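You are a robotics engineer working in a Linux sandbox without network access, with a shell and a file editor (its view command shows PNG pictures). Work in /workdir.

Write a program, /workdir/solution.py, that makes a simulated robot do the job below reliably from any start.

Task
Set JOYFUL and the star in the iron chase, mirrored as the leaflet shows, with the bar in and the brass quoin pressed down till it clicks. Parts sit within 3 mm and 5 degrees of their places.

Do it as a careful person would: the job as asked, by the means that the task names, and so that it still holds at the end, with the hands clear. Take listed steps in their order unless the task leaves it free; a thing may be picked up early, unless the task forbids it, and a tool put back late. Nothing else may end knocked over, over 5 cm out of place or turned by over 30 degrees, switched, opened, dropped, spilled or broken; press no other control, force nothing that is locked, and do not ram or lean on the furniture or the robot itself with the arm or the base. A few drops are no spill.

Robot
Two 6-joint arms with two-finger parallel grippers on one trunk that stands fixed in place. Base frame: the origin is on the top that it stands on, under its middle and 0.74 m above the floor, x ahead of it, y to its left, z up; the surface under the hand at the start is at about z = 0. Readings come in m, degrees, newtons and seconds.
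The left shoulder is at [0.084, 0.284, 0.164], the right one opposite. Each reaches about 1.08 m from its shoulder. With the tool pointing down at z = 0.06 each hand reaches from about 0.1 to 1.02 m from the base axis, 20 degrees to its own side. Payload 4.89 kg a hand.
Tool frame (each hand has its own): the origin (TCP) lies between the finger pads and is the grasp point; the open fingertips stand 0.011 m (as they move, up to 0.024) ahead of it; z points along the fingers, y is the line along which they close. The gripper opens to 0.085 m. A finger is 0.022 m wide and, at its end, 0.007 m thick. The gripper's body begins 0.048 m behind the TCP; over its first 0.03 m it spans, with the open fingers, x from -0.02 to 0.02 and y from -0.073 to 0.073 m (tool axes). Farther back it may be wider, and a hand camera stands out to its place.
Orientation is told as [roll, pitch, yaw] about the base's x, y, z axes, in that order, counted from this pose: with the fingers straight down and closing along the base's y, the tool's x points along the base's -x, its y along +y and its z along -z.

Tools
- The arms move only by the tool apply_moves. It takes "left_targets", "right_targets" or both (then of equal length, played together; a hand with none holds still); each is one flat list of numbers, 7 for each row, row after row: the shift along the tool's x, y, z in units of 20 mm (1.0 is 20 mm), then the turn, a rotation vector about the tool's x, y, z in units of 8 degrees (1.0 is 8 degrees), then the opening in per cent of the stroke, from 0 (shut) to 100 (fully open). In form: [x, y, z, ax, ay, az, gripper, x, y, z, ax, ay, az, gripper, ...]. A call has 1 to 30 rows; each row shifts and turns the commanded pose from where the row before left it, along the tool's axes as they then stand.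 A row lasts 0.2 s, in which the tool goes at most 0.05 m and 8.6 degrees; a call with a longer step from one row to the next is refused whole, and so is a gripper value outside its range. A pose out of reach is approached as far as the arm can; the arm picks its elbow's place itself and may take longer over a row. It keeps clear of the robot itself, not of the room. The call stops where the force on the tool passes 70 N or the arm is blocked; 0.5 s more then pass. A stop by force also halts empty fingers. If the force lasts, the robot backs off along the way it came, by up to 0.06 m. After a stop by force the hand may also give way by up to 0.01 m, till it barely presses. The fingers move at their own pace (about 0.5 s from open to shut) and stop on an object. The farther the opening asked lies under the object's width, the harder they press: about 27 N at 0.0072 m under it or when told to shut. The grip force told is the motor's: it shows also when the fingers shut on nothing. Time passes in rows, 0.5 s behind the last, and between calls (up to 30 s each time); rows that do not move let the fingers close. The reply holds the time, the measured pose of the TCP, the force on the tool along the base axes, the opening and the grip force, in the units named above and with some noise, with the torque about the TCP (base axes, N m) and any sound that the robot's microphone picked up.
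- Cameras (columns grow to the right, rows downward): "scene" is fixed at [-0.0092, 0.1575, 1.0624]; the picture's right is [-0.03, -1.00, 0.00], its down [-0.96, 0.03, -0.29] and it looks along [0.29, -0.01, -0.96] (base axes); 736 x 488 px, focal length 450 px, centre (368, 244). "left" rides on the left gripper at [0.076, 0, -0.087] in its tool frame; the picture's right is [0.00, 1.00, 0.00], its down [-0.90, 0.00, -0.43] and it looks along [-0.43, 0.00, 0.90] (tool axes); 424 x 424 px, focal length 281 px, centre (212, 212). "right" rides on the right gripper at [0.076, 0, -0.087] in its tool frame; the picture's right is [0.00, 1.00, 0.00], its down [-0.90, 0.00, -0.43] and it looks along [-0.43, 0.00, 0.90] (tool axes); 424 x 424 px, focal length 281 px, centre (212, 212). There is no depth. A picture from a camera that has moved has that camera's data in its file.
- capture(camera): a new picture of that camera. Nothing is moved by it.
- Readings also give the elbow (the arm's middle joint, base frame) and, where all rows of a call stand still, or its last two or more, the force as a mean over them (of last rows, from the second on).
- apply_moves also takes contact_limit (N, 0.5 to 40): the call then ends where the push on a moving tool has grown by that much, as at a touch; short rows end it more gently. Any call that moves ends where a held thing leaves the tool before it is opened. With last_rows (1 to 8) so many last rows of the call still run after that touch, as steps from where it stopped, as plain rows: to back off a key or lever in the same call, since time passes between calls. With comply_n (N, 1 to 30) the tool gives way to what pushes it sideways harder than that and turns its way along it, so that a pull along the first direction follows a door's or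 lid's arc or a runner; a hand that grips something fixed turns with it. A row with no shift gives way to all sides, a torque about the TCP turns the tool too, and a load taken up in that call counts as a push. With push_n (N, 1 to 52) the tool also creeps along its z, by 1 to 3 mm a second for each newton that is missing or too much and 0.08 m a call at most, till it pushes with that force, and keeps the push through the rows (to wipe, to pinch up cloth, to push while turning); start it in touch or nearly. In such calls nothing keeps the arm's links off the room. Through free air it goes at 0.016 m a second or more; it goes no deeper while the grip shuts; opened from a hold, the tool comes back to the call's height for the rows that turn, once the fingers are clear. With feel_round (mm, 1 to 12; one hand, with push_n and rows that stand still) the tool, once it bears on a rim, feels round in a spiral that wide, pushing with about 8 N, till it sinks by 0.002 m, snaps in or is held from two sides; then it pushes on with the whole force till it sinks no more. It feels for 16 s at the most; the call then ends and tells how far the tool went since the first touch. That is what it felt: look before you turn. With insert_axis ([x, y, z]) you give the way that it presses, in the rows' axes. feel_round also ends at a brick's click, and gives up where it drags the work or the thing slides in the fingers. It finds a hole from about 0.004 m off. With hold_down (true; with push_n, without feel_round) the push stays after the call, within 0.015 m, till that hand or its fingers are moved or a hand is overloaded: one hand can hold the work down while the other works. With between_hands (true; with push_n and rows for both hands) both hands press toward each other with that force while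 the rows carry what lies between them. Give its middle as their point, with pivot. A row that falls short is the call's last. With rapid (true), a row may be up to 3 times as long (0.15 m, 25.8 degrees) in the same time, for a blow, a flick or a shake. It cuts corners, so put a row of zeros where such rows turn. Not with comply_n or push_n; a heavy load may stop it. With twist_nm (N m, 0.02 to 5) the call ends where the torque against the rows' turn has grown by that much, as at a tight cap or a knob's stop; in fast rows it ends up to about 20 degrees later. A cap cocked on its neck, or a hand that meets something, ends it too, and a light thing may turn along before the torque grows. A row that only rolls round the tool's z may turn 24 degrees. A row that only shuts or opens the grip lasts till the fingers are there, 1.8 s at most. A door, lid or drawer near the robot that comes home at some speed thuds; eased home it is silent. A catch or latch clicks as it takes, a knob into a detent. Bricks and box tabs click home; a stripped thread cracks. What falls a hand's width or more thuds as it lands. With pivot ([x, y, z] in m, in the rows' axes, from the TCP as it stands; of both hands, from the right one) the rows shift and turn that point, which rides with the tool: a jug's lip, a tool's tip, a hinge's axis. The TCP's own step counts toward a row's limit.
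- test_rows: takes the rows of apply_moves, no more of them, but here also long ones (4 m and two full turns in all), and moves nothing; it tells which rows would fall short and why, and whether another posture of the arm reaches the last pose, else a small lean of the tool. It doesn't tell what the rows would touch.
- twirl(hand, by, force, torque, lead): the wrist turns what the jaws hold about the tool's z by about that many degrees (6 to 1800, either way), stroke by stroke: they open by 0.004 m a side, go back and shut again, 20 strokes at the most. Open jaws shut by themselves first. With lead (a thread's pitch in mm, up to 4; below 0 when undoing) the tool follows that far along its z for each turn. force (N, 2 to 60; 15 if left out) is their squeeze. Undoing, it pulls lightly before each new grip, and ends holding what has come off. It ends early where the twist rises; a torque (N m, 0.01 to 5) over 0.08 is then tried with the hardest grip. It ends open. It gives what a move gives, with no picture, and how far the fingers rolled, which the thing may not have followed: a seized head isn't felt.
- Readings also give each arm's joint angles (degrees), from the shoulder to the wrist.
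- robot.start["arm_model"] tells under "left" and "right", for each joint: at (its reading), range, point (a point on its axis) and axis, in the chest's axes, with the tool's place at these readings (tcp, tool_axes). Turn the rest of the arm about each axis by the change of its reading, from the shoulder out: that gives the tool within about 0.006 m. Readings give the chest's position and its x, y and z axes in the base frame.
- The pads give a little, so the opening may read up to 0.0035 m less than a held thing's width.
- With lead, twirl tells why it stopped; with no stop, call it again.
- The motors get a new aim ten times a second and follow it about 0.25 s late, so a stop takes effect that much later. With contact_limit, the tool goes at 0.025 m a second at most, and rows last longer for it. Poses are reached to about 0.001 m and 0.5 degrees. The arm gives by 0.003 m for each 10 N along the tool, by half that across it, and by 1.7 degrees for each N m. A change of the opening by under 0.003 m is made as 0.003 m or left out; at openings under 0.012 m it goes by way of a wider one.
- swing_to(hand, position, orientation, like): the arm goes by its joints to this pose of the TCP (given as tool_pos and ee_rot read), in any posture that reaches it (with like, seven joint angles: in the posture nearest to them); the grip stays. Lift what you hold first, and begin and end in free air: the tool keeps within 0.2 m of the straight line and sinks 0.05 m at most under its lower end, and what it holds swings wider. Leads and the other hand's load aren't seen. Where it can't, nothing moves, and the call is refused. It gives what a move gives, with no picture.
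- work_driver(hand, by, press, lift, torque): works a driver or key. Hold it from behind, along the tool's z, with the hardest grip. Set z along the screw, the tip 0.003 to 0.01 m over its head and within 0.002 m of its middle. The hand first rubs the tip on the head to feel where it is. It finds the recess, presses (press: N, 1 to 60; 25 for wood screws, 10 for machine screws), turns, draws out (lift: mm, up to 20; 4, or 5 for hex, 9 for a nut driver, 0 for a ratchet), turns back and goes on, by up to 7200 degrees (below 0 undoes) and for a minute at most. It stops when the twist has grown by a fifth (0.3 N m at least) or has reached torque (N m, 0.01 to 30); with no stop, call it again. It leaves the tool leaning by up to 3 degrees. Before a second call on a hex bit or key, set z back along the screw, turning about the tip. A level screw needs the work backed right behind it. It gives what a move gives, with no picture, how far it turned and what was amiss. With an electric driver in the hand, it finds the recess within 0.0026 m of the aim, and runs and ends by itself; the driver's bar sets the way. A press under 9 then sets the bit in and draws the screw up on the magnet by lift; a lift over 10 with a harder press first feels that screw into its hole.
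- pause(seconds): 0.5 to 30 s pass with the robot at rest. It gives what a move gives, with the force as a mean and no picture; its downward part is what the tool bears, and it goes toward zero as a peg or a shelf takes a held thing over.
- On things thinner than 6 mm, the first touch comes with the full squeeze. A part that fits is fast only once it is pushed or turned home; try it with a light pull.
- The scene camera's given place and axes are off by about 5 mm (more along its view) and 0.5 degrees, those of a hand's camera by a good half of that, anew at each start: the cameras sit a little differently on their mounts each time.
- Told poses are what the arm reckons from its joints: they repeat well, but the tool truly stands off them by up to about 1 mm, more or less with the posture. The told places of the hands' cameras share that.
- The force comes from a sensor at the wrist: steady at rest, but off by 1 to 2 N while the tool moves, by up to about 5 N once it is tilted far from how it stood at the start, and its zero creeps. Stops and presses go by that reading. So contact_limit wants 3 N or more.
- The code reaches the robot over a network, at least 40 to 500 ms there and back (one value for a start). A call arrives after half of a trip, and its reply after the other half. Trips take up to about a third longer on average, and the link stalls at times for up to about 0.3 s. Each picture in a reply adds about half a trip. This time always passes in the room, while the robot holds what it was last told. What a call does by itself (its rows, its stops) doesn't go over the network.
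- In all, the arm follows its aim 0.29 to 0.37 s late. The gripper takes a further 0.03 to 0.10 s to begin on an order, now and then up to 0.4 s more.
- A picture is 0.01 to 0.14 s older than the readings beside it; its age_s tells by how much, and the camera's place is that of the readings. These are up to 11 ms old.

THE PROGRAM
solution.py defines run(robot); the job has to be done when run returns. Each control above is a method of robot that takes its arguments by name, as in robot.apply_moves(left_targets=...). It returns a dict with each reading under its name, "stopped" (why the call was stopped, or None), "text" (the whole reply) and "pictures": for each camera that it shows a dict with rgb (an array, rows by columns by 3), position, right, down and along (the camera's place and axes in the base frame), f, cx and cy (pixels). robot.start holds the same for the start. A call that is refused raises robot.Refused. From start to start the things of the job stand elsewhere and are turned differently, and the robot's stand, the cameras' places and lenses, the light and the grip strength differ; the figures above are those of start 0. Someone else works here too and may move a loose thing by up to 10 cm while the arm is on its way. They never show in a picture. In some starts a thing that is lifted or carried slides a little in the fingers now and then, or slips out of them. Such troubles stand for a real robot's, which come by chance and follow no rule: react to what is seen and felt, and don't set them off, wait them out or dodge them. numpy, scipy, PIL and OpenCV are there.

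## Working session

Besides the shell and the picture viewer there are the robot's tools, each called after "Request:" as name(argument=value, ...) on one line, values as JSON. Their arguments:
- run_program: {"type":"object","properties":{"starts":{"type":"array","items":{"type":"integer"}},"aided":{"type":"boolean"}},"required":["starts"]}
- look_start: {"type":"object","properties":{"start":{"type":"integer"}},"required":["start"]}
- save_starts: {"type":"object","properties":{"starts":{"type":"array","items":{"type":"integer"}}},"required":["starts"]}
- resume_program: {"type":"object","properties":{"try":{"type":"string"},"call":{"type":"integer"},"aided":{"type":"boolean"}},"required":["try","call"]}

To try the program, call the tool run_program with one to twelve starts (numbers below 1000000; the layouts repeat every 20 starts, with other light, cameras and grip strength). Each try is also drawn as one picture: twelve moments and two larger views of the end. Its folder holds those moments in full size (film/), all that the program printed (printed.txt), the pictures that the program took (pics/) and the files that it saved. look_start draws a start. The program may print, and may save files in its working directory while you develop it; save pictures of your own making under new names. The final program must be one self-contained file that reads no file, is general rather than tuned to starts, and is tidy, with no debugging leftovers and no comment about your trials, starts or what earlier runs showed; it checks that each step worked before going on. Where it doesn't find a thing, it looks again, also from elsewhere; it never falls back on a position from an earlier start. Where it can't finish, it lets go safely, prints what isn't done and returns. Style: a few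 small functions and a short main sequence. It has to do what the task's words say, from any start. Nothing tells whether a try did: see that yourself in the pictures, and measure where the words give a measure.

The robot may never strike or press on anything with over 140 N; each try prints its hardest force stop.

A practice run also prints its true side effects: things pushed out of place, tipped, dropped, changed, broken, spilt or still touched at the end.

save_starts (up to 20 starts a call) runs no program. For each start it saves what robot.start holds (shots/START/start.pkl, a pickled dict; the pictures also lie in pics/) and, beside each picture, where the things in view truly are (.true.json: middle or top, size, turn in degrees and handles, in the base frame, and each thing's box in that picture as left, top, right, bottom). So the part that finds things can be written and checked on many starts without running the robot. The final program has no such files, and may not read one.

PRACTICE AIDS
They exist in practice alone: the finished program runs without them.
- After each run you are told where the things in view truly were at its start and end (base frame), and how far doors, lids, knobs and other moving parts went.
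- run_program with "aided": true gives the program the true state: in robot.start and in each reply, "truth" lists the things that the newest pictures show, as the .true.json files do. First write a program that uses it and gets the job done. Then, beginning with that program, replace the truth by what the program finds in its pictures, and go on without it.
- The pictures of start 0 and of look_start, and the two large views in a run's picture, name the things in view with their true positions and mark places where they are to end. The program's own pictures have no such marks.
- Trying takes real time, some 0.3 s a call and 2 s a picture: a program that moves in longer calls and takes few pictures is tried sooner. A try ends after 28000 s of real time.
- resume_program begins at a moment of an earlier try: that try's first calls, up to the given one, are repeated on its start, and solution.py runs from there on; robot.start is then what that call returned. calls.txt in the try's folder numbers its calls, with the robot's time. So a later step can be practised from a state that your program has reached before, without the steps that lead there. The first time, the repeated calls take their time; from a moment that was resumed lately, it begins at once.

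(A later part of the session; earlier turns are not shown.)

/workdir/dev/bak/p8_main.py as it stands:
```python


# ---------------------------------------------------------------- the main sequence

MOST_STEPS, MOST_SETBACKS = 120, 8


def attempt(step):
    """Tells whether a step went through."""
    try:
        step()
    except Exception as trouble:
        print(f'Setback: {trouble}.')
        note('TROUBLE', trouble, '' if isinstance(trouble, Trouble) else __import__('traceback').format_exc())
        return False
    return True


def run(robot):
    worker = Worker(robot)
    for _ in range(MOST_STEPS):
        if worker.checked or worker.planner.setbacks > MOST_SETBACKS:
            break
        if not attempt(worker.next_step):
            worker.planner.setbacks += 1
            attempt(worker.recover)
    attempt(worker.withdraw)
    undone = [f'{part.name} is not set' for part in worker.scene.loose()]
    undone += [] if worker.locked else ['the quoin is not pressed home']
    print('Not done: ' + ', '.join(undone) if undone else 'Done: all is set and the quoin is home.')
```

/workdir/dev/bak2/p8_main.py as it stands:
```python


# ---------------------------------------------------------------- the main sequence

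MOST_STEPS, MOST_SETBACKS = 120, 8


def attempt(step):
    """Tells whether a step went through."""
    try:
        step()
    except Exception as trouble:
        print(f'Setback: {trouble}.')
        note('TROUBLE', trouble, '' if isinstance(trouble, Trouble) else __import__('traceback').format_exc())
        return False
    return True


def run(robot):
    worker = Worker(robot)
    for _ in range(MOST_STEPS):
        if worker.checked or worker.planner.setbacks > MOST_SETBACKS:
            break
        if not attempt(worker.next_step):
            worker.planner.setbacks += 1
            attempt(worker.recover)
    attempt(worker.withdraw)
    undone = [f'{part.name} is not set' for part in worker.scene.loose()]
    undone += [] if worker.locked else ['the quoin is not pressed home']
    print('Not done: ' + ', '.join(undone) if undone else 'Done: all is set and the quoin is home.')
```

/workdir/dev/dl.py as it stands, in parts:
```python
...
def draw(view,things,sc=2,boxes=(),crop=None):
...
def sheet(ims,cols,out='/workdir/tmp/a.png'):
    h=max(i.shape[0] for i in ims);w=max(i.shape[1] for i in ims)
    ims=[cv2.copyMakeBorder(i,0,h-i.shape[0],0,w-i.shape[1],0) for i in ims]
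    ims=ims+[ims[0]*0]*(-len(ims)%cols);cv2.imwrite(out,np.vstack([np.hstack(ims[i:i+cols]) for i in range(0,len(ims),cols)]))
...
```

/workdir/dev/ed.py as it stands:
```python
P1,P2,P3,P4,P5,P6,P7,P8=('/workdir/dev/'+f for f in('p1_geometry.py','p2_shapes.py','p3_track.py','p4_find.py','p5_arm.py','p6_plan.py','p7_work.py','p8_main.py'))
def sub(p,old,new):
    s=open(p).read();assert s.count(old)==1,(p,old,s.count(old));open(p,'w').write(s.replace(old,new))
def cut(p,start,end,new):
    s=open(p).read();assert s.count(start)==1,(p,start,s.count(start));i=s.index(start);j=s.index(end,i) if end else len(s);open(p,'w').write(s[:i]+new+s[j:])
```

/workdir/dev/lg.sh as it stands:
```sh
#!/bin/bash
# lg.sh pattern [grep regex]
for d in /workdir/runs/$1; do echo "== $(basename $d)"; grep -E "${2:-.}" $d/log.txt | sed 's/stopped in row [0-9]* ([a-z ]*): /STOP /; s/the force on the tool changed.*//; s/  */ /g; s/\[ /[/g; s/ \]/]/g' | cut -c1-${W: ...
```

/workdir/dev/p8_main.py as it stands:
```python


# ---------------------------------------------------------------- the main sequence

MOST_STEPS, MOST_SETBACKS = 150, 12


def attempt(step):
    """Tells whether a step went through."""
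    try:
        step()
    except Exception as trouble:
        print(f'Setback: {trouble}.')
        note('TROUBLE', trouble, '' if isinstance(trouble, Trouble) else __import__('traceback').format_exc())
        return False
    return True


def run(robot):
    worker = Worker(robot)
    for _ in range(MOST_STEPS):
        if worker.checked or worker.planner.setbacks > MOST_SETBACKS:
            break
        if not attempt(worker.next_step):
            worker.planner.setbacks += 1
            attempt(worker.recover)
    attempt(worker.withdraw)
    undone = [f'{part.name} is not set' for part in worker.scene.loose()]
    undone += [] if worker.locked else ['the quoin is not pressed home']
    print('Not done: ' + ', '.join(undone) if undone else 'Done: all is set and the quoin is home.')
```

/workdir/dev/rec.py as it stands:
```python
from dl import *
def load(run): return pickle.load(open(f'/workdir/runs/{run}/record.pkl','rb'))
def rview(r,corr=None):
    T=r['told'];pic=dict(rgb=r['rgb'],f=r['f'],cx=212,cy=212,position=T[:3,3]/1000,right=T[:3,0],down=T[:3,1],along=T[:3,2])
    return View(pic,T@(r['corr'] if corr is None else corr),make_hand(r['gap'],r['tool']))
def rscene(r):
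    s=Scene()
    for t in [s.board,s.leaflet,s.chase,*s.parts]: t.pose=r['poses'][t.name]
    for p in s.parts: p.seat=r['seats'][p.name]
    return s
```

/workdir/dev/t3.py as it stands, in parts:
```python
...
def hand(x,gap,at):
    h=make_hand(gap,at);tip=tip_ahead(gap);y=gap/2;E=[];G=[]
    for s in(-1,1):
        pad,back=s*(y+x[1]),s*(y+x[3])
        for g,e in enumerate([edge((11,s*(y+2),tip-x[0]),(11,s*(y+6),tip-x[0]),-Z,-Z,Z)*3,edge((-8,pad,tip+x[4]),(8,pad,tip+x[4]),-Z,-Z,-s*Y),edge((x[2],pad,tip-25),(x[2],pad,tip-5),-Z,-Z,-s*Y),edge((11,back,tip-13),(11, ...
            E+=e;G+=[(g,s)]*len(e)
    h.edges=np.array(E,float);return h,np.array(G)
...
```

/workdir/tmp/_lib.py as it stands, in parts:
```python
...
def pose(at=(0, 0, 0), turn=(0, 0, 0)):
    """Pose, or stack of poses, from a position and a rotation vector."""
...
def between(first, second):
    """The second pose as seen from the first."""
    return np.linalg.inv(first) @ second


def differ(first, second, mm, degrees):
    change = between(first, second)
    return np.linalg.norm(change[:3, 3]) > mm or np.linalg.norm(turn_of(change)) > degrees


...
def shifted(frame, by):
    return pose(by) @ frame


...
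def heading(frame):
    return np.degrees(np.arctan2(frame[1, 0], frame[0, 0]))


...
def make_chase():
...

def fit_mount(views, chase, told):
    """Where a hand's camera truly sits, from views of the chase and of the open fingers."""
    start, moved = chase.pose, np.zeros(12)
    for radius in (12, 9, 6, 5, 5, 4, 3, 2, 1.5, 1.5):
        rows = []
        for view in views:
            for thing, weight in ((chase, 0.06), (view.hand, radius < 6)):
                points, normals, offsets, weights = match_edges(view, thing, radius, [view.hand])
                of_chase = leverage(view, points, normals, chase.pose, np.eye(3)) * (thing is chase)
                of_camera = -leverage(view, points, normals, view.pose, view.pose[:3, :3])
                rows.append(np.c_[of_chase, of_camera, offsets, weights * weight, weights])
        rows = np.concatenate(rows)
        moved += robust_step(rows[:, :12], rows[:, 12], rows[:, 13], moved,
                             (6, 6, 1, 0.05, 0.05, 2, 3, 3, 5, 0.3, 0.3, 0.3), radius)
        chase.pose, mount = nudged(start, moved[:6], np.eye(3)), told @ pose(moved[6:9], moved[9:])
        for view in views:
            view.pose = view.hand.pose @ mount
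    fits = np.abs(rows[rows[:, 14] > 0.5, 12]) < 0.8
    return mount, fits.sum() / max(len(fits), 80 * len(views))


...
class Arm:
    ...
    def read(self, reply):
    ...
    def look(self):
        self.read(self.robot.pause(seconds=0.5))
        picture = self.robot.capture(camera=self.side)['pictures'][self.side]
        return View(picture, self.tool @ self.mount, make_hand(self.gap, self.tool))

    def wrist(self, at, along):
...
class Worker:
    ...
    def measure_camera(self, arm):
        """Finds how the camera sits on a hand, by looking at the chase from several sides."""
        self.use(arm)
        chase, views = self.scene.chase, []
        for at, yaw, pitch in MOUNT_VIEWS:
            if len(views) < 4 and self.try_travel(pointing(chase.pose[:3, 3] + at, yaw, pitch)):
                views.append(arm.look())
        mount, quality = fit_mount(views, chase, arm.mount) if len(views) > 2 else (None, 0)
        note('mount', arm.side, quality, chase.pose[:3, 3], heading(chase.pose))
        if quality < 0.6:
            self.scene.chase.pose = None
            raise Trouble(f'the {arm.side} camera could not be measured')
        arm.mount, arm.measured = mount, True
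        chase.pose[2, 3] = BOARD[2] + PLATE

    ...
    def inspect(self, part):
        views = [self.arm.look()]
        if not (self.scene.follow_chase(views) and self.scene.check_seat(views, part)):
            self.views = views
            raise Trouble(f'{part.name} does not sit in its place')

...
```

Request:
run_program(starts=[25,46,49,50,51,52,53,54])

```text
start 25: the program ran to its end; ended at 948 s after 602 calls; force stops 0; side effects: none; picture: runs/028_start25/film.png
truly, at the start (base frame, m): letter j block middle [0.397, 0.162, 0.02], turned -135.0 degrees; letter o block middle [0.221, -0.246, 0.02], turned 83.0 degrees; letter y block middle [0.256, 0.149, 0.02], turned 147.0 degrees; letter f block middle [0.302, -0.241, 0.02], turned 126.0 degrees; letter u block middle [0.365, 0.23, 0.02], turned -9.0 degrees; letter l block middle [0.346, -0.099, 0.02], turned -30.0 degrees; star block middle [0.345, 0.062, 0.02], turned 96.0 degrees; spacing bar middle [0.403, -0.025, 0.017], turned -90.0 degrees; brass quoin middle [0.351, -0.025, 0.019], turned -90.0 degrees; greeting in type leaflet middle [0.579, 0.043, 0.133], turned -90.0 degrees; envelope pack middle [0.62, 0.465, 0.01], turned -83.0 degrees; letterpress board middle [0.315, -0.025, 0.004], turned -90.0 degrees; iron chase middle [0.265, -0.025, 0.017], turned -90.0 degrees; jute twine middle [0.63, -0.455, 0.037], turned 90.0 degrees
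truly, at the end (base frame, m): letter j block middle [0.284, -0.107, 0.025], turned -90.0 degrees; letter o block middle [0.284, -0.082, 0.025], turned 90.0 degrees; letter y block middle [0.283, -0.054, 0.025], turned -90.0 degrees; letter f block middle [0.283, -0.03, 0.025], turned -90.0 degrees; letter u block middle [0.283, -0.004, 0.025], turned -90.0 degrees; letter l block middle [0.283, 0.02, 0.025], turned -90.0 degrees; star block middle [0.283, 0.047, 0.025], turned -90.0 degrees; spacing bar middle [0.258, -0.025, 0.022], turned -90.0 degrees; brass quoin middle [0.24, -0.025, 0.024], turned -90.0 degrees; greeting in type leaflet middle [0.579, 0.043, 0.133], turned -90.0 degrees
Setback: gremlin.
Setback: the right arm was stopped: stopped in row 8 (right hand): the held thing left the tool; the commanded pose is now the measured one.
Setback: gremlin.
Setback: gremlin.
Setback: gremlin.
Setback: L does not lie where it was seen.
Setback: L does not lie where it was seen.
Setback: L does not lie where it was seen.
Setback: the right arm was stopped: stopped in row 9 (right hand): the held thing left the tool; the commanded pose is now the measured one.
Done: all is set and the quoin is home.

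start 46: the program ran to its end; ended at 1344 s after 719 calls; force stops 0; side effects: none; picture: runs/028_start46/film.png
truly, at the start (base frame, m): letter j block middle [0.254, 0.077, 0.02], turned 162.0 degrees; letter o block middle [0.116, -0.261, 0.02], turned -14.0 degrees; letter y block middle [0.232, 0.163, 0.02], turned -35.0 degrees; letter f block middle [0.344, -0.29, 0.017], turned 86.0 degrees; letter u block middle [0.14, 0.171, 0.02], turned -132.0 degrees; letter l block middle [0.254, -0.233, 0.02], turned -155.0 degrees; star block middle [0.25, 0.01, 0.02], turned -93.0 degrees; spacing bar middle [0.303, -0.075, 0.017], turned -90.0 degrees; brass quoin middle [0.251, -0.075, 0.019], turned -90.0 degrees; greeting in type leaflet middle [0.483, 0.053, 0.133], turned -94.0 degrees; envelope pack middle [0.52, 0.415, 0.01], turned -83.0 degrees
truly, at the end (base frame, m): letter j block middle [0.183, -0.157, 0.025], turned -90.0 degrees; letter o block middle [0.183, -0.132, 0.025], turned 90.0 degrees; letter y block middle [0.183, -0.104, 0.025], turned -90.0 degrees; letter f block middle [0.183, -0.079, 0.025], turned -90.0 degrees; letter u block middle [0.183, -0.054, 0.025], turned -90.0 degrees; letter l block middle [0.183, -0.03, 0.025], turned -90.0 degrees; star block middle [0.183, -0.002, 0.025], turned -90.0 degrees; spacing bar middle [0.158, -0.075, 0.022], turned -90.0 degrees; brass quoin middle [0.14, -0.075, 0.024], turned -90.0 degrees; greeting in type leaflet middle [0.483, 0.053, 0.133], turned -94.0 degrees
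Setback: gremlin.
Setback: gremlin.
Setback: gremlin.
Setback: gremlin.
Setback: gremlin.
Setback: bar did not come up.
Setback: quoin does not lie where it was seen.
Setback: the right arm was stopped: stopped in row 6 (right hand): the held thing left the tool; the commanded pose is now the measured one.
Setback: the right arm was stopped: stopped in row 10 (right hand): the held thing left the tool; the commanded pose is now the measured one.
Done: all is set and the quoin is home.

start 49: the program ran to its end; ended at 1914 s after 910 calls; force stops 0; side effects: none; picture: runs/028_start49/film.png
truly, at the start (base frame, m): letter j block middle [0.427, 0.063, 0.02], turned 37.0 degrees; letter o block middle [0.27, -0.294, 0.02], turned 76.0 degrees; letter y block middle [0.245, 0.058, 0.02], turned 96.0 degrees; letter f block middle [0.34, -0.309, 0.02], turned -24.0 degrees; letter u block middle [0.204, 0.131, 0.02], turned -165.0 degrees; letter l block middle [0.445, -0.255, 0.017], turned -37.0 degrees; star block middle [0.301, 0.091, 0.02], turned 105.0 degrees; spacing bar middle [0.403, -0.125, 0.017], turned -90.0 degrees; brass quoin middle [0.354, -0.151, 0.019], turned 136.0 degrees; greeting in type leaflet middle [0.591, -0.103, 0.133], turned -87.0 degrees; envelope pack middle [0.62, 0.365, 0.01], turned -83.0 degrees; letterpress board middle [0.315, -0.125, 0.004], turned -90.0 degrees; iron chase middle [0.265, -0.125, 0.017], turned -90.0 degrees; jute twine middle [0.63, -0.555, 0.037], turned 90.0 degrees
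truly, at the end (base frame, m): letter j block middle [0.284, -0.207, 0.025], turned -90.0 degrees; letter o block middle [0.284, -0.183, 0.025], turned 90.0 degrees; letter y block middle [0.284, -0.155, 0.025], turned -90.0 degrees; letter f block middle [0.284, -0.13, 0.025], turned -90.0 degrees; letter u block middle [0.284, -0.105, 0.025], turned -90.0 degrees; letter l block middle [0.284, -0.08, 0.025], turned -90.0 degrees; star block middle [0.284, -0.053, 0.025], turned -90.0 degrees; spacing bar middle [0.259, -0.125, 0.022], turned -90.0 degrees; brass quoin middle [0.24, -0.125, 0.024], turned 90.0 degrees; greeting in type leaflet middle [0.591, -0.103, 0.133], turned -87.0 degrees; envelope pack middle [0.62, 0.365, 0.01], turned -83.0 degrees
Setback: the left camera could not be measured.
Setback: gremlin.
Setback: gremlin.
Setback: the left arm was stopped: stopped in row 11 (left hand): the held thing left the tool; the commanded pose is now the measured one.
Setback: not all that is needed next is to be seen.
Setback: not all that is needed next is to be seen.
Setback: not all that is needed next is to be seen.
Setback: not all that is needed next is to be seen.
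Setback: not all that is needed next is to be seen.
Setback: star does not lie where it was seen.
Setback: star does not lie where it was seen.
Setback: not all that is needed next is to be seen.
Setback: not all that is needed next is to be seen.
Setback: not all that is needed next is to be seen.
Setback: not all that is needed next is to be seen.
Setback: not all that is needed next is to be seen.
Setback: the left arm was stopped: stopped in row 10 (left hand): the held thing left the tool; the commanded pose is now the measured one.
Done: all is set and the quoin is home.

start 50: the program ran to its end; ended at 960 s after 536 calls; force stops 0; side effects: none; picture: runs/028_start50/film.png
truly, at the start (base frame, m): letter j block middle [0.463, -0.02, 0.009], turned -90.0 degrees; letter y block middle [0.207, 0.002, 0.02], turned -67.0 degrees; letter f block middle [0.325, -0.325, 0.02], turned -170.0 degrees; letter u block middle [0.337, 0.076, 0.02], turned -178.0 degrees; letter l block middle [0.419, -0.379, 0.02], turned -120.0 degrees; star block middle [0.302, 0.015, 0.02], turned -136.0 degrees; spacing bar middle [0.403, -0.175, 0.017], turned -90.0 degrees; brass quoin middle [0.349, -0.093, 0.019], turned 88.0 degrees; greeting in type leaflet middle [0.59, -0.164, 0.133], turned -84.0 degrees; envelope pack middle [0.62, 0.315, 0.01], turned -83.0 degrees; jute twine middle [0.63, -0.605, 0.037], turned 90.0 degrees; letterpress board middle [0.315, -0.175, 0.004], turned -90.0 degrees
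truly, at the end (base frame, m): letter j block middle [0.284, -0.257, 0.025], turned -90.0 degrees; letter o block middle [0.284, -0.232, 0.025], turned 90.0 degrees; letter y block middle [0.284, -0.204, 0.025], turned -90.0 degrees; letter f block middle [0.284, -0.18, 0.025], turned -90.0 degrees; letter u block middle [0.284, -0.155, 0.025], turned -90.0 degrees; letter l block middle [0.284, -0.13, 0.025], turned -90.0 degrees; star block middle [0.284, -0.103, 0.025], turned -90.0 degrees; spacing bar middle [0.259, -0.176, 0.022], turned -90.0 degrees; brass quoin middle [0.24, -0.175, 0.024], turned 90.0 degrees; greeting in type leaflet middle [0.59, -0.164, 0.133], turned -84.0 degrees; envelope pack middle [0.62, 0.315, 0.01], turned -83.0 degrees
Setback: J does not lie where it was seen.
Setback: gremlin.
Setback: gremlin.
Setback: gremlin.
Setback: gremlin.
Setback: gremlin.
Done: all is set and the quoin is home.

start 51: the program ran to its end; ended at 1051 s after 672 calls; force stops 0; side effects: none; picture: runs/028_start51/film.png
truly, at the start (base frame, m): letter j block middle [0.296, 0.127, 0.02], turned -16.0 degrees; letter o block middle [0.383, -0.307, 0.02], turned -164.0 degrees; letter y block middle [0.245, 0.07, 0.02], turned 80.0 degrees; letter f block middle [0.457, -0.28, 0.012], turned -142.0 degrees; letter u block middle [0.237, 0.155, 0.02], turned -21.0 degrees; letter l block middle [0.326, -0.244, 0.02], turned 177.0 degrees; star block middle [0.359, 0.052, 0.02], turned -65.0 degrees; spacing bar middle [0.447, 0.016, 0.009], turned -92.0 degrees; brass quoin middle [0.351, -0.075, 0.019], turned -90.0 degrees; greeting in type leaflet middle [0.586, -0.107, 0.133], turned -95.0 degrees; letterpress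 board middle [0.315, -0.075, 0.004], turned -90.0 degrees; envelope pack middle [0.62, 0.415, 0.01], turned -83.0 degrees; iron chase middle [0.265, -0.075, 0.017], turned -90.0 degrees; jute twine middle [0.63, -0.505, 0.037], turned 90.0 degrees
truly, at the end (base frame, m): letter j block middle [0.284, -0.157, 0.025], turned -90.0 degrees; letter o block middle [0.284, -0.133, 0.025], turned -90.0 degrees; letter y block middle [0.284, -0.105, 0.025], turned -90.0 degrees; letter f block middle [0.284, -0.08, 0.025], turned -90.0 degrees; letter u block middle [0.284, -0.055, 0.025], turned -90.0 degrees; letter l block middle [0.284, -0.031, 0.025], turned -90.0 degrees; star block middle [0.284, -0.003, 0.025], turned -90.0 degrees; spacing bar middle [0.259, -0.076, 0.022], turned -90.0 degrees; brass quoin middle [0.24, -0.075, 0.024], turned -90.0 degrees; greeting in type leaflet middle [0.586, -0.107, 0.133], turned -95.0 degrees
Setback: F does not lie where it was seen.
Setback: gremlin.
Setback: gremlin.
Setback: gremlin.
Setback: the fingers touched something beside bar.
Setback: gremlin.
Setback: gremlin.
Done: all is set and the quoin is home.

start 52: the program ran to its end; ended at 705 s after 459 calls; force stops 0; side effects: none; picture: runs/028_start52/film.png
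truly, at the start (base frame, m): letter j block middle [0.404, 0.082, 0.02], turned -78.0 degrees; letter o block middle [0.21, -0.359, 0.02], turned -125.0 degrees; letter y block middle [0.209, 0.058, 0.02], turned 80.0 degrees; letter f block middle [0.434, -0.315, 0.02], turned -14.0 degrees; letter u block middle [0.208, 0.115, 0.02], turned -69.0 degrees; letter l block middle [0.351, -0.269, 0.02], turned 164.0 degrees; star block middle [0.352, -0.066, 0.02], turned 168.0 degrees; spacing bar middle [0.418, -0.168, 0.017], turned -74.0 degrees; brass quoin middle [0.409, 0.016, 0.019], turned 172.0 degrees; envelope pack middle [0.62, 0.365, 0.01], turned -83.0 degrees; greeting in type leaflet middle [0.603, -0.053, 0.133], turned -93.0 degrees; jute twine middle [0.63, -0.555, 0.037], turned 90.0 degrees; letterpress board middle [0.315, -0.125, 0.004], turned -90.0 degrees; iron chase middle [0.265, -0.125, 0.017], turned -90.0 degrees
truly, at the end (base frame, m): letter j block middle [0.284, -0.207, 0.025], turned -90.0 degrees; letter o block middle [0.284, -0.183, 0.025], turned -90.0 degrees; letter y block middle [0.284, -0.155, 0.025], turned -90.0 degrees; letter f block middle [0.284, -0.13, 0.025], turned -90.0 degrees; letter u block middle [0.284, -0.105, 0.025], turned -90.0 degrees; letter l block middle [0.284, -0.08, 0.025], turned -90.0 degrees; star block middle [0.284, -0.053, 0.025], turned -90.0 degrees; spacing bar middle [0.259, -0.126, 0.022], turned -90.0 degrees; brass quoin middle [0.24, -0.125, 0.024], turned -90.0 degrees; greeting in type leaflet middle [0.603, -0.053, 0.133], turned -93.0 degrees; envelope pack middle [0.62, 0.365, 0.01], turned -83.0 degrees
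Setback: gremlin.
Setback: gremlin.
Done: all is set and the quoin is home.

start 53: the program ran to its end; ended at 792 s after 509 calls; force stops 0; side effects: none; picture: runs/028_start53/film.png
truly, at the start (base frame, m): letter j block middle [0.314, 0.154, 0.02], turned 125.0 degrees; letter o block middle [0.44, -0.266, 0.019], turned -151.0 degrees; letter y block middle [0.231, 0.128, 0.02], turned -143.0 degrees; letter f block middle [0.362, -0.113, 0.02], turned 25.0 degrees; letter u block middle [0.223, 0.181, 0.02], turned -84.0 degrees; letter l block middle [0.418, -0.171, 0.02], turned 149.0 degrees; star block middle [0.409, 0.112, 0.02], turned 132.0 degrees; spacing bar middle [0.403, -0.025, 0.017], turned -90.0 degrees; brass quoin middle [0.341, 0.013, 0.019], turned -85.0 degrees; greeting in type leaflet middle [0.587, -0.001, 0.133], turned -97.0 degrees; envelope pack middle [0.62, 0.465, 0.01], turned -83.0 degrees; letterpress board middle [0.315, -0.025, 0.004], turned -90.0 degrees; iron chase middle [0.265, -0.025, 0.017], turned -90.0 degrees
truly, at the end (base frame, m): letter j block middle [0.283, -0.107, 0.025], turned -90.0 degrees; letter o block middle [0.283, -0.083, 0.025], turned 90.0 degrees; letter y block middle [0.283, -0.055, 0.025], turned -90.0 degrees; letter f block middle [0.283, -0.03, 0.025], turned -90.0 degrees; letter u block middle [0.283, -0.005, 0.025], turned -90.0 degrees; letter l block middle [0.283, 0.02, 0.025], turned -90.0 degrees; star block middle [0.283, 0.047, 0.025], turned -90.0 degrees; spacing bar middle [0.258, -0.025, 0.022], turned -90.0 degrees; brass quoin middle [0.24, -0.025, 0.024], turned -90.0 degrees; jute twine middle [0.63, -0.455, 0.037], turned 90.0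 degrees
Setback: gremlin.
Setback: gremlin.
Setback: the fingers touched something beside bar.
Setback: gremlin.
Done: all is set and the quoin is home.

start 54: the program ran to its end; ended at 884 s after 513 calls; force stops 0; side effects: none; picture: runs/028_start54/film.png
truly, at the start (base frame, m): letter j block middle [0.414, -0.162, 0.02], turned -11.0 degrees; letter o block middle [0.222, -0.285, 0.02], turned -32.0 degrees; letter y block middle [0.185, 0.062, 0.017], turned 46.0 degrees; letter f block middle [0.362, -0.283, 0.02], turned 45.0 degrees; letter u block middle [0.294, 0.17, 0.02], turned 93.0 degrees; letter l block middle [0.364, -0.228, 0.02], turned 72.0 degrees; star block middle [0.392, 0.061, 0.02], turned 176.0 degrees; spacing bar middle [0.454, -0.267, 0.009], turned 93.0 degrees; brass quoin middle [0.315, 0.07, 0.019], turned -16.0 degrees; greeting in type leaflet middle [0.601, -0.076, 0.133], turned -90.0 degrees; envelope pack middle [0.62, 0.415, 0.01], turned -83.0 degrees; jute twine middle [0.63, -0.505, 0.037], turned 90.0 degrees; letterpress board middle [0.315, -0.075, 0.004], turned -90.0 degrees
truly, at the end (base frame, m): letter j block middle [0.283, -0.157, 0.025], turned -90.0 degrees; letter o block middle [0.283, -0.132, 0.025], turned -90.0 degrees; letter y block middle [0.283, -0.104, 0.025], turned -90.0 degrees; letter f block middle [0.283, -0.08, 0.025], turned -90.0 degrees; letter u block middle [0.283, -0.054, 0.025], turned -90.0 degrees; letter l block middle [0.283, -0.03, 0.025], turned -90.0 degrees; star block middle [0.283, -0.003, 0.025], turned -90.0 degrees; spacing bar middle [0.258, -0.075, 0.022], turned 90.0 degrees; brass quoin middle [0.24, -0.075, 0.024],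 turned -90.0 degrees; greeting in type leaflet middle [0.601, -0.076, 0.133], turned -90.0 degrees
Setback: the right arm was stopped: stopped in row 6 (right hand): the held thing left the tool; the commanded pose is now the measured one.
Setback: gremlin.
Setback: bar does not lie where it was seen.
Setback: gremlin.
Setback: the right arm was stopped: stopped in row 10 (right hand): the held thing left the tool; the commanded pose is now the measured one.
Done: all is set and the quoin is home.
```

```bash
cd /workdir; W=150 dev/lg.sh '028_start49' "mount|GREM|TROUBLE|found star|pick star|SHORT|drag|LOOK.*pick" | (head -6; echo ...; sed -n '/pick star/,$p' | head -40); W=150 dev/lg.sh '028_start5[13]' "GREM|TROUBLE|found bar|pick bar|SHORT|drag|LOOK.*pick" | grep -B6 -A4 "touched"
```

```text
== 028_start49
 46 mount left 0.553125 [263.16 -121.42 13.64] -0.01333857615973399
 46 TROUBLE the left camera could not be measured 
 93 mount right 0.61875 [271.34 -124.22 15.06] -0.36104274262929054
 118 mount left 0.9399744572158365 [265.92 -125.49 13.4] -0.01902800748944226
 130 found star 0.71 [303. 91. 19.] -165/0 False
...
 846 TROUBLE gremlin 
 864 found bar 0.82 [416. -19. 18.] 175/0 False
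 875 LOOK 67 pick
 875 found bar 1.05 [416. -19. 18.] 175/0 False
 875 pick bar rolls 0 right hold [-0. 0. 26.4] lean 0 open 28 moved [-0.05 0.08 0.01] [-0. 0. -0.03]
 879 SHORT [0.52 -0.38 -3.99] [-0.2 -0.9 -0.1] STOP 
 879 TROUBLE the fingers touched something beside bar 
 894 found bar 0.96 [394. 2. 17.] 175/0 False
 906 LOOK 71 pick
 906 found bar 1.06 [394. 3. 18.] 175/0 False
 906 pick bar rolls 0 right hold [2.5 0. 26.4] lean 0 open 28 moved [0.04 1.25 0.01] [0. -0. -0.06]
--
 590 found bar 0.89 [403. -25. 18.] -180/0 False
 602 LOOK 46 pick
 655 LOOK 50 pick
 655 found bar 1.04 [403. -25. 18.] -180/0 False
 655 pick bar rolls 0 right hold [-0. 0. 26.4] lean 0 open 28 moved [-0.26 -0.76 0.01] [-0. -0. 0.04]
 659 SHORT [-0.1 -0.98 5.72] [-0.6 -0.4 -0.4] ['head pan, tilt: [2.3, 62.6]']
 659 TROUBLE the fingers touched something beside bar 
 678 found bar 0.94 [403. -25. 18.] 0/0 False
 688 LOOK 54 pick
 688 found bar 1.06 [403. -25. 18.] 0/0 False
 688 pick bar rolls 0 right hold [-0. 0. 28.4] lean 0 open 28 moved [0.38 -0.55 0.01] [0.01 -0. 0.06]
```

```bash
cd /workdir; W=150 dev/lg.sh '028_start53' "." | sed -n '/ 602 LOOK 46/,/ 659 TROUBLE/p' | grep -v -E "SEAT|chase fit" | cut -c1-150; grep -h "mount" runs/02[0-8]*/log.txt | awk '{print $4}' | sort -n | head -8 | tr '\n' ' '; grep mount runs/024_start49/log.txt runs/020_start9/log.txt; grep -h SHORT runs/02[018]*/log.txt | grep -v "stopped in" | cut -c1-120 | head -50
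```

```text
 602 LOOK 46 pick
 602 found star 1.08 [306. 60. 36.] -25/0 False
 602 pick star rolls 0 right hold [-0. 0. 26.65] lean 0 open 50 moved [0.29 -0.3 0.02] [0. 0. 0.19]
 609 gap 36.1 36.0
 618 LOOK 47 measure
 618 fits [0.91 0.88] free [0.12 0. -0.68]
 618 in hand star fit 0.91 moved [-0.31 0.01 -0.05] [-0. -0.01 0.]
 620 steer [16.35 75.2 37.75] err [0.14 0.29 -0.22] [-0.01 -0. 0.16] F [0.3 0.2 -0.2]
 623 sink 26.8 [16.59 75.48 27.03] F [-0.6 0.5 0.4]
 625 LOOK 48 measure
 626 fits [0.92 0.9] free [0.48 -0. -0.7]
 626 in hand star fit 0.92 moved [0.06 0. -0.05] [-0. -0.01 0.]
 628 steer [16.7 72.55 24.75] err [0.12 0.42 0.63] [-0.02 -0. 0.13] F [-0.3 0.8 -0.1]
 632 sink 16.8 [16.92 72.87 15.68] F [-0.1 0.5 0.]
 634 sink 13.8 [17.02 72.97 13.68] F [-0.3 0.5 -0.4]
 636 steer [18.35 72.2 13.25] err [-1.33 -0.18 0.43] [0.08 0. 0.13] F [0.5 0.8 -0.5]
 640 sink 10.2 [17.72 72.07 10.98] F [0.2 0.1 0.4]
 645 LOOK 49 inspect
 655 LOOK 50 pick
 655 found bar 1.04 [403. -25. 18.] -180/0 False
 655 pick bar rolls 0 right hold [-0. 0. 26.4] lean 0 open 28 moved [-0.26 -0.76 0.01] [-0. -0. 0.04]
 659 SHORT [-0.1 -0.98 5.72] [-0.6 -0.4 -0.4] ['head pan, tilt: [2.3, 62.6]']
 659 TROUBLE the fingers touched something beside bar 
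0.553125 0.61875 0.9049881235154394 0.9061522419186653 0.90625 0.9147368421052632 0.9181532004197271 0.920935412026726 runs/024_start49/log.txt:  63 mount left 0.9869621903520208 [ 265.81 -125.23   13.26] -0.07271049681021188
runs/024_start49/log.txt: 115 mount right 0.9049881235154394 [ 265.25 -124.38   13.68] -0.09444175124872238
 897 SHORT [-0.85 -0.31  5.26] [-6.7 -2.6 19.5] ['heard: snap']
 900 SHORT [-0.17 -0.    6.7 ] [0.2 0.4 0. ] []
 565 SHORT [-0.06 -0.36  5.44] [-6.2 -4.8 19.5] ['heard: snap']
 568 SHORT [-0.17 -0.17  6.7 ] [ 0.1  0.  -0.5] []
 576 SHORT [0.56 0.07 5.34] [-4.7 -3.  21.2] ['heard: snap']
 579 SHORT [-0.03 -0.53  7.  ] [-0.9  0.2  0.4] []
 490 SHORT [1.12 2.03 7.82] [-2.8 -3.7 20. ] ['head pan, tilt: [-9.3, 64.2]', 'heard: snap']
 492 SHORT [ 0.07 -0.2   7.  ] [ 0.3 -0.5 -0.4] ['head pan, tilt: [-9.3, 64.2]']
 572 SHORT [-0.35 -0.43  5.2 ] [-3.   4.3 19.6] ['heard: snap']
 575 SHORT [0.24 0.46 7.2 ] [ 0.2 -0.7 -0.2] []
 770 SHORT [-0.75 -0.14  5.04] [-5.5 -2.3 18.7] ['heard: snap']
 772 SHORT [ 0.13 -0.2   6.5 ] [-0.4  0.1 -1.1] []
 851 SHORT [0.37 0.18 7.11] [-3.3 -3.6 19. ] ['heard: snap']
 853 SHORT [0.33 0.   6.7 ] [ 0.8 -0.1 -0.3] []
 601 SHORT [-0.19 -0.08  5.33] [-4.  -5.1 21. ] ['heard: snap']
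 604 SHORT [ 0.2 -0.2  6.4] [-0.5 -0.4 -0.4] []
 528 SHORT [ 0.51 -0.66  5.32] [-3.7 -2.9 19.3] ['heard: snap']
 532 SHORT [0.   0.37 7.4 ] [-0.2  0.6 -0.5] []
 534 SHORT [ 0.51 -0.37  6.04] [-3.3 -3.5 18.4] ['heard: snap']
 536 SHORT [-0.07 -0.13  6.7 ] [ 0.3  0.  -0.5] []
 549 SHORT [-0.01 -0.19  5.62] [-3.8 -4.4 21.1] ['heard: snap']
 551 SHORT [ 0.3  -0.27  6.9 ] [ 0.6  0.  -0.9] []
 544 SHORT [-0.26 -0.27  7.9 ] [ 0.5  0.3 -1.2] []
 498 SHORT [-0.08  0.16  6.24] [-3.4 -3.5 18.8] ['heard: snap']
 500 SHORT [ 0.7 -0.2  6.8] [-0.2  0.  -0.3] []
1138 SHORT [0.38 0.01 5.62] [-2.7 -3.9 20.3] ['heard: snap']
1140 SHORT [-0.   -0.23  7.  ] [ 0.4 -0.1 -0.3] []
1433 SHORT [ 0.24 -0.05  5.27] [-2.9 -4.  18.9] ['heard: snap']
1437 SHORT [0.23 0.1  6.1 ] [ 0.1  0.5 -0.2] []
2877 SHORT [-0.54  0.61  6.79] [-2.   5.3 21.4] ['heard: snap']
2879 SHORT [0.5  0.26 8.4 ] [-0.6 -1.3 -1.1] []
1076 SHORT [0.92 1.03 5.44] [-4.6 -2.6 19.7] ['heard: snap']
1079 SHORT [ 0.7 -0.1  6.4] [ 0.7  0.4 -0.6] []
1172 SHORT [ 0.03 -0.23  6.9 ] [ 1.   0.5 -0.8] []
 794 SHORT [-0.05  0.42  5.55] [-5.3 -2.4 18.7] ['heard: snap']
 796 SHORT [-0.04 -0.97  6.6 ] [ 0.6 -0.5 -0.3] []
 659 SHORT [-0.1  -0.98  5.72] [-0.6 -0.4 -0.4] ['head pan, tilt: [2.3, 62.6]']
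 950 SHORT [-0.09 -0.09  5.44] [-3.5 -4.9 19.5] ['head pan, tilt: [2.3, 62.6]', 'heard: snap']
 952 SHORT [ 0.13 -0.13  7.2 ] [ 0.3  0.3 -0.9] ['head pan, tilt: [2.3, 62.6]']
1023 SHORT [ 0.09 -0.5   5.43] [-4.7 -3.8 20.8] ['heard: snap']
1026 SHORT [-0.2   0.23  6.6 ] [ 0.3  0.2 -0.7] []grep: runs/020_start9/log.txt: No such file or directory
```

```bash
cd /workdir/dev; export OMP_NUM_THREADS=1; cat > w6.py <<'E'
from rec import *
L.note=lambda *a:None
ims=[]
for run in ('024_start49','028_start49'):
    R=load(run)
    for i,r in enumerate(R[:16]):
        c=r['poses']['chase']
        print(run,i,r['tag'],r['side'],r['tool'][:3,3],None if c is None else (c[:3,3],round(heading(c),2)), r['rgb'].mean().round(1))
R=load('028_start49')
sheet([cv2.resize(draw(rview(r),[rscene(r).chase],sc=2),None,fx=.55,fy=.55,interpolation=cv2.INTER_AREA) for r in R[1:5]+R[6:10]],4)
E
python w6.py
```

```text
024_start49 0 look_down right [ 458.7 -127.5  283.1] None 107.9
024_start49 1 measure_camera left [263.3 -76.6 103. ] (array([ 263.58, -121.9 ,   13.5 ]), np.float64(-0.22)) 78.1
024_start49 2 measure_camera left [ 303.4 -141.6   83.7] (array([ 263.58, -121.9 ,   13.5 ]), np.float64(-0.22)) 90.7
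024_start49 3 measure_camera left [263.3 -76.2 103.2] (array([ 263.58, -121.9 ,   13.5 ]), np.float64(-0.22)) 87.6
024_start49 4 measure_camera left [ 263.4 -166.5  103.5] (array([ 263.58, -121.9 ,   13.5 ]), np.float64(-0.22)) 85.9
024_start49 5 measure_camera right [266.1 -80.3 103.8] (array([ 265.81, -125.23,   13.5 ]), np.float64(-0.07)) 85.3
024_start49 6 measure_camera right [ 306.1 -144.9   83.5] (array([ 265.81, -125.23,   13.5 ]), np.float64(-0.07)) 91.7
024_start49 7 measure_camera right [265.8 -80.  103.7] (array([ 265.81, -125.23,   13.5 ]), np.float64(-0.07)) 94.5
024_start49 8 measure_camera right [ 265.9 -170.4  102.9] (array([ 265.81, -125.23,   13.5 ]), np.float64(-0.07)) 98.5
024_start49 9 look_down right [ 455.3 -288.7  287.3] (array([ 265.25, -124.38,   13.5 ]), np.float64(-0.09)) 111.3
024_start49 10 look_down right [ 455.2 -118.6  287. ] (array([ 265.25, -124.38,   13.5 ]), np.float64(-0.09)) 120.6
024_start49 11 look_down right [456.3  51.3 287.3] (array([ 265.25, -124.38,   13.5 ]), np.float64(-0.09)) 116.3
024_start49 12 pick right [427.7  63.9  92.3] (array([ 265.16, -124.22,   13.5 ]), np.float64(-0.09)) 85.1
024_start49 13 measure right [ 283.1 -205.9   84.4] (array([ 265.16, -124.22,   13.5 ]), np.float64(-0.09)) 84.2
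024_start49 14 measure right [ 280.6 -204.1   68.1] (array([ 265.37, -124.31,   13.5 ]), np.float64(-0.3)) 80.8
024_start49 15 inspect right [ 283.1 -205.5   96.8] (array([ 265.38, -124.29,   13.5 ]), np.float64(-0.31)) 88.0
028_start49 0 look_down right [ 458.5 -127.5  282.6] None 107.7
028_start49 1 measure_camera left [263.  -76.6 103.4] (array([ 263.23, -122.06,   13.5 ]), np.float64(-0.23)) 78.2
028_start49 2 measure_camera left [ 303.2 -141.7   83.6] (array([ 263.23, -122.06,   13.5 ]), np.float64(-0.23)) 91.0
028_start49 3 measure_camera left [263.4 -76.5 103.4] (array([ 263.23, -122.06,   13.5 ]), np.float64(-0.23)) 85.5
028_start49 4 measure_camera left [ 263.  -166.8  103.6] (array([ 263.23, -122.06,   13.5 ]), np.float64(-0.23)) 84.2
028_start49 5 look_down left [ 458.1 -127.   281.8] None 116.4
028_start49 6 measure_camera right [272.8 -79.6 103.9] (array([ 272.69, -124.55,   13.5 ]), np.float64(0.04)) 83.8
028_start49 7 measure_camera right [ 312.9 -144.6   83.4] (array([ 272.69, -124.55,   13.5 ]), np.float64(0.04)) 93.7
028_start49 8 measure_camera right [272.5 -80.  103.2] (array([ 272.69, -124.55,   13.5 ]), np.float64(0.04)) 95.0
028_start49 9 measure_camera right [ 272.9 -169.4  103. ] (array([ 272.69, -124.55,   13.5 ]), np.float64(0.04)) 88.6
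028_start49 10 measure_camera left [271.2 -78.5 102.5] (array([ 271.34, -124.22,   13.5 ]), np.float64(-0.36)) 84.1
028_start49 11 measure_camera left [ 311.3 -144.    82.2] (array([ 271.34, -124.22,   13.5 ]), np.float64(-0.36)) 101.0
028_start49 12 measure_camera left [271.3 -79.2 102.5] (array([ 271.34, -124.22,   13.5 ]), np.float64(-0.36)) 91.4
028_start49 13 measure_camera left [ 271.5 -169.1  102.3] (array([ 271.34, -124.22,   13.5 ]), np.float64(-0.36)) 86.3
028_start49 14 look_down left [470.5  45.8 280.2] (array([ 265.92, -125.49,   13.5 ]), np.float64(-0.02)) 118.9
028_start49 15 look_down left [ 470.4 -123.8  280. ] (array([ 265.92, -125.49,   13.5 ]), np.float64(-0.02)) 113.9
```

View /workdir/tmp/a.png

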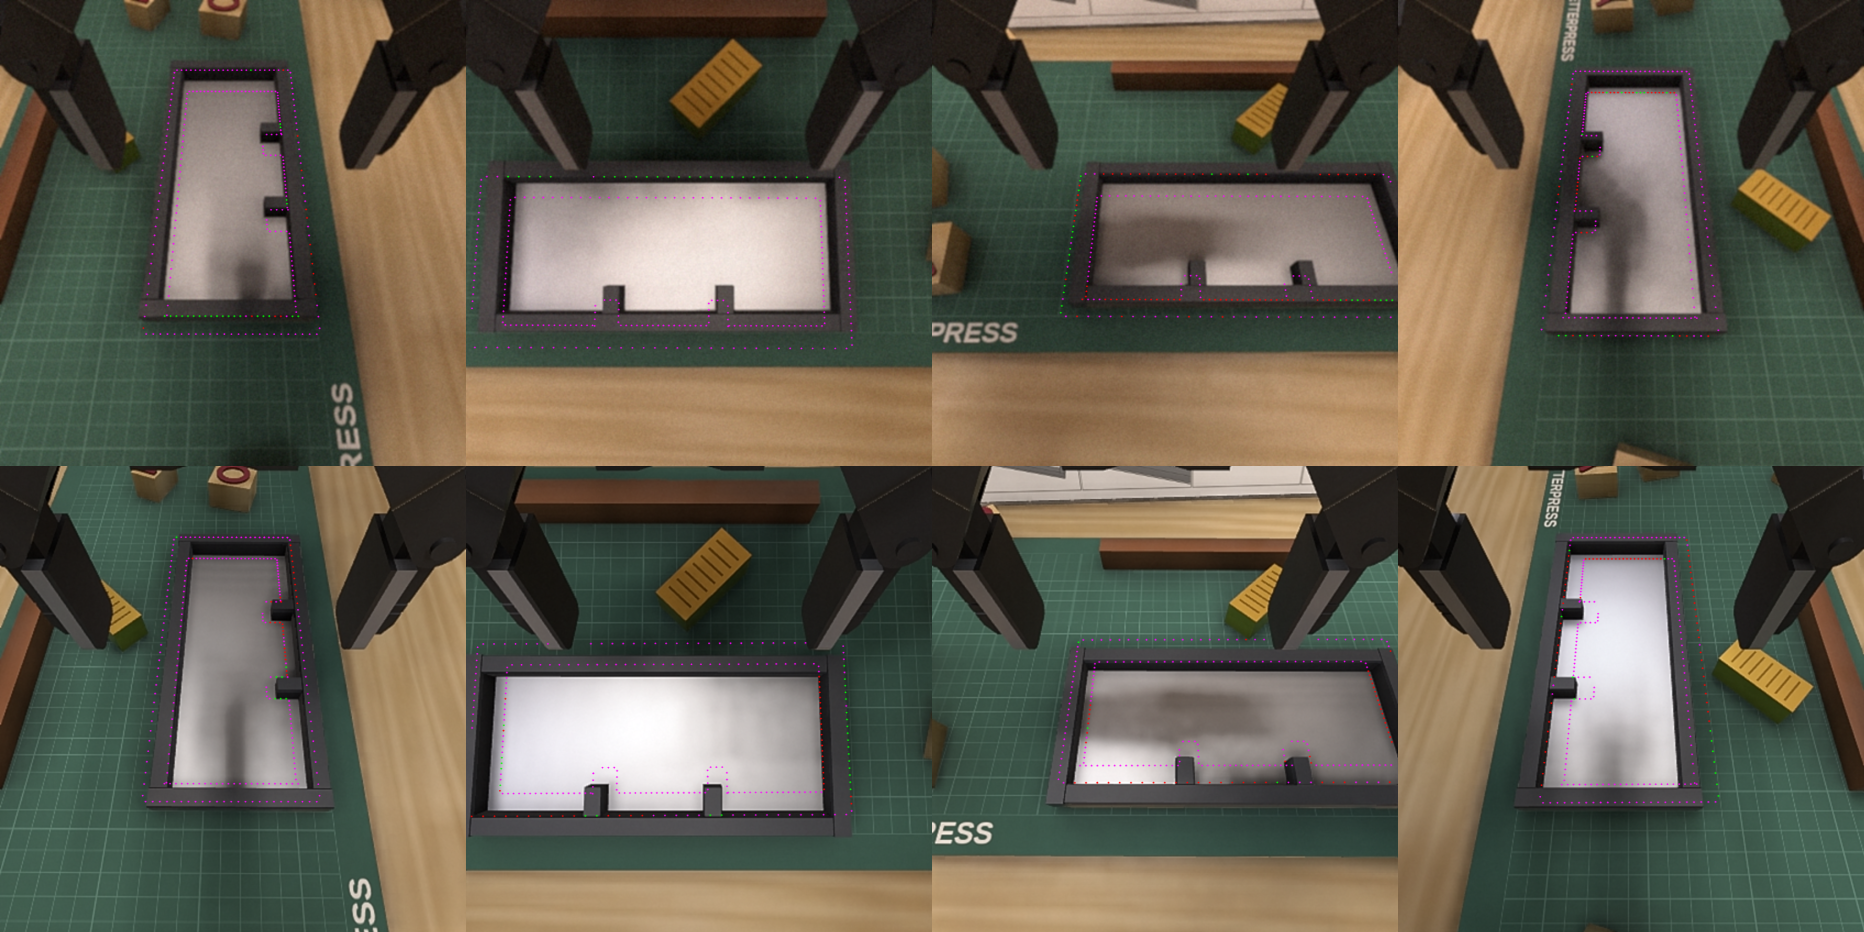

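```bash
cd /workdir/dev; export OMP_NUM_THREADS=1; cat > w7.py <<'E'
from rec import *
import glob,inspect
L.note=lambda *a:None
src=inspect.getsource(L.fit_mount)
def variant(radii):
    ns=dict(vars(L));exec(re.sub(r'for radius in \([^)]*\)',f'for radius in {radii}',src),ns);return ns['fit_mount']
V={k:variant(k) for k in eval(sys.argv[1])}
rng=np.random.default_rng(0);res={k:[] for k in V};seen=set()
for d in sorted(glob.glob('/workdir/runs/02[0-8]_*/record.pkl'))[::-1]:
    st=d.split('start')[1]
    if st in seen: continue
    R=pickle.load(open(d,'rb'));M=[r for r in R if r['tag']=='measure_camera']
    if not M: continue
    seen.add(st)
    true=[r for r in R if r['tag']=='pick']
    if not true: continue
    true=true[0]['poses']['chase']
    for g in (M[0:4],M[4:8]):
        told=between(g[0]['tool'],g[0]['told'])
        for trial in range(3):
            c0=shifted(g[0]['poses']['chase'],np.r_[rng.normal(size=2)*4,0]*(trial>0));m0=told@pose(rng.normal(size=3)*2*(trial>0),rng.normal(size=3)*.2*(trial>0))
            for k,f in V.items():
                views=[rview(r) for r in g]
                for v in views:v.pose=v.hand.pose@m0
                c=make_chase();c.pose=c0
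                m,q=f(views,c,m0);res[k].append((q,np.linalg.norm((c.pose-true)[:2,3]),trial))
for k,v in res.items():
    v=np.array(v);bad=v[:,1]>1.8
    print(k,len(v),'bad',bad.sum(),'bad plain',(bad&(v[:,2]==0)).sum(),'low q',(v[:,0]<.8).sum(),'max q of bad %.2f'%v[bad,0].max(initial=0),'q good',np.percentile(v[~bad,0],[0,2,10,50]))
E
python w7.py "[(12, 9, 6, 5, 5, 4, 3, 2, 1.5, 1.5),(24,18,12, 9, 6, 5, 5, 4, 3, 2, 1.5, 1.5)]" & python w7.py "[(32,24,18,14,11,9,7, 5, 5, 4, 3, 2, 1.5, 1.5)]"; wait
```

```text
(32, 24, 18, 14, 11, 9, 7, 5, 5, 4, 3, 2, 1.5, 1.5) 174 bad 2 bad plain 1 low q 2 max q of bad 0.73 q good [0.89 0.91 0.93 0.96]
(12, 9, 6, 5, 5, 4, 3, 2, 1.5, 1.5) 174 bad 28 bad plain 2 low q 24 max q of bad 0.97 q good [0.72 0.88 0.92 0.96]
(24, 18, 12, 9, 6, 5, 5, 4, 3, 2, 1.5, 1.5) 174 bad 1 bad plain 0 low q 1 max q of bad 0.68 q good [0.89 0.91 0.93 0.96]
```

```bash
cd /workdir/dev; python - <<'E'
from ed import *
sub(P3,"for radius in (12, 9, 6,","for radius in (24, 18, 12, 9, 6,")
sub(P7,"if quality < 0.6:","if quality < 0.75:")
sub(P5,"""        self.read(self.robot.pause(seconds=0.5))
""","""        self.read(self.robot.pause(seconds=0.5))
        if differ(self.aim, self.tool, 2, 2):
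            self.aim = self.tool
""")
E
cd ..;  W=150 dev/lg.sh '028_start49' "GREM|TROUBLE|found star|pick star|SHORT|drag|LOOK.*pick" | tail -n +9 | head -40;  W=150 dev/lg.sh '028_start25' "GREM|TROUBLE|found L|pick L|LOOK.*pick" | grep -B7 -A6 "L does not" | head -40
```

```text
 409 LOOK 36 pick
 425 GREMLIN dropped L [295.8 -93.94 55.83] chase [266.01 -125.58 13.49]
 425 TROUBLE gremlin 
 446 found star 0.92 [302. 91. 19.] -165/0 False
 473 LOOK 40 pick
 520 LOOK 42 pick
 545 SHORT [-0.96 -0.58 -2.39] [2.2 -1.3 0.4] STOP 
 558 LOOK 44 pick
 612 LOOK 48 pick
 612 found star 1.04 [302. 91. 19.] -165/0 False
 612 pick star rolls 0 left hold [-0. 0. 26.65] lean 0 open 50 moved [-0.58 -0.03 0.01] [-0.01 -0. 0.03]
 629 GREMLIN dropped star [288.69 -26.17 55.07] chase [266.04 -125.47 13.49]
 629 TROUBLE gremlin 
 663 found star 0.58 [312. 7. 27.] 114/90 False
 684 LOOK 52 pick
 684 found star 1.01 [312. 8. 27.] 93/90 False
 684 pick star rolls 1 left hold [-0. 0. 23.04] lean 60 open 48 moved [-0.3 0.81 0.01] [0.67 -0.01 0.]
 694 SHORT [-27.4 -11.86 16.12] [1.6 -1.3 -1.4] STOP the held thing left the tool; the commanded pose is now the measured one
 694 TROUBLE the left arm was stopped: STOP the held thing left the tool; the commanded pose is now the measured one 
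 826 TROUBLE not all that is needed next is to be seen 
 943 TROUBLE not all that is needed next is to be seen 
1090 TROUBLE not all that is needed next is to be seen 
1231 TROUBLE not all that is needed next is to be seen 
1394 TROUBLE not all that is needed next is to be seen 
1443 found star 0.50 [297. 10. 19.] 45/0 False
1469 LOOK 84 pick
1469 TROUBLE star does not lie where it was seen 
1507 found star 0.67 [296. 5. 32.] 47/33 False
1527 LOOK 88 pick
1528 TROUBLE star does not lie where it was seen 
1856 TROUBLE not all that is needed next is to be seen 
2031 TROUBLE not all that is needed next is to be seen 
2099 LOOK 104 pick
2283 TROUBLE not all that is needed next is to be seen 
2486 TROUBLE not all that is needed next is to be seen 
2632 TROUBLE not all that is needed next is to be seen 
2677 found star 0.38 [292. -6. 26.] -43/83 False
2692 LOOK 125 pick
2692 found star 0.91 [295. -1. 28.] 47/35 False
2698 LOOK 126 pick
 540 LOOK 48 pick
 540 found L 1.07 [346. -99. 19.] 60/0 False
 540 pick L rolls 0 right hold [-2.5 0. 26.65] lean 0 open 50 moved [0.03 0.42 0.01] [-0. -0. -0.34]
 559 GREMLIN dropped L [296.84 -3.63 54.66] chase [265.09 -25.21 13.5]
 559 TROUBLE gremlin 
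 593 found L 0.63 [326. -30. 27.] -177/90 False
 620 LOOK 52 pick
 620 TROUBLE L does not lie where it was seen 
 676 found L 0.43 [326. -30. 27.] 17/90 False
 709 LOOK 56 pick
 709 TROUBLE L does not lie where it was seen 
 754 found L 0.44 [326. -29. 27.] -74/90 False
 784 LOOK 60 pick
 784 TROUBLE L does not lie where it was seen 
 850 found L 0.41 [326. -30. 27.] -129/90 False
 880 LOOK 64 pick
 880 found L 0.51 [327. -30. 27.] -115/90 False
 880 pick L rolls 1 right hold [-2.5 0. 39.74] lean 30 open 34 moved [0.74 0.16 0.01] [0.12 0. -0.]
 919 LOOK 66 pick
 919 found L 1.09 [314. -206. 19.] 89/0 False
```

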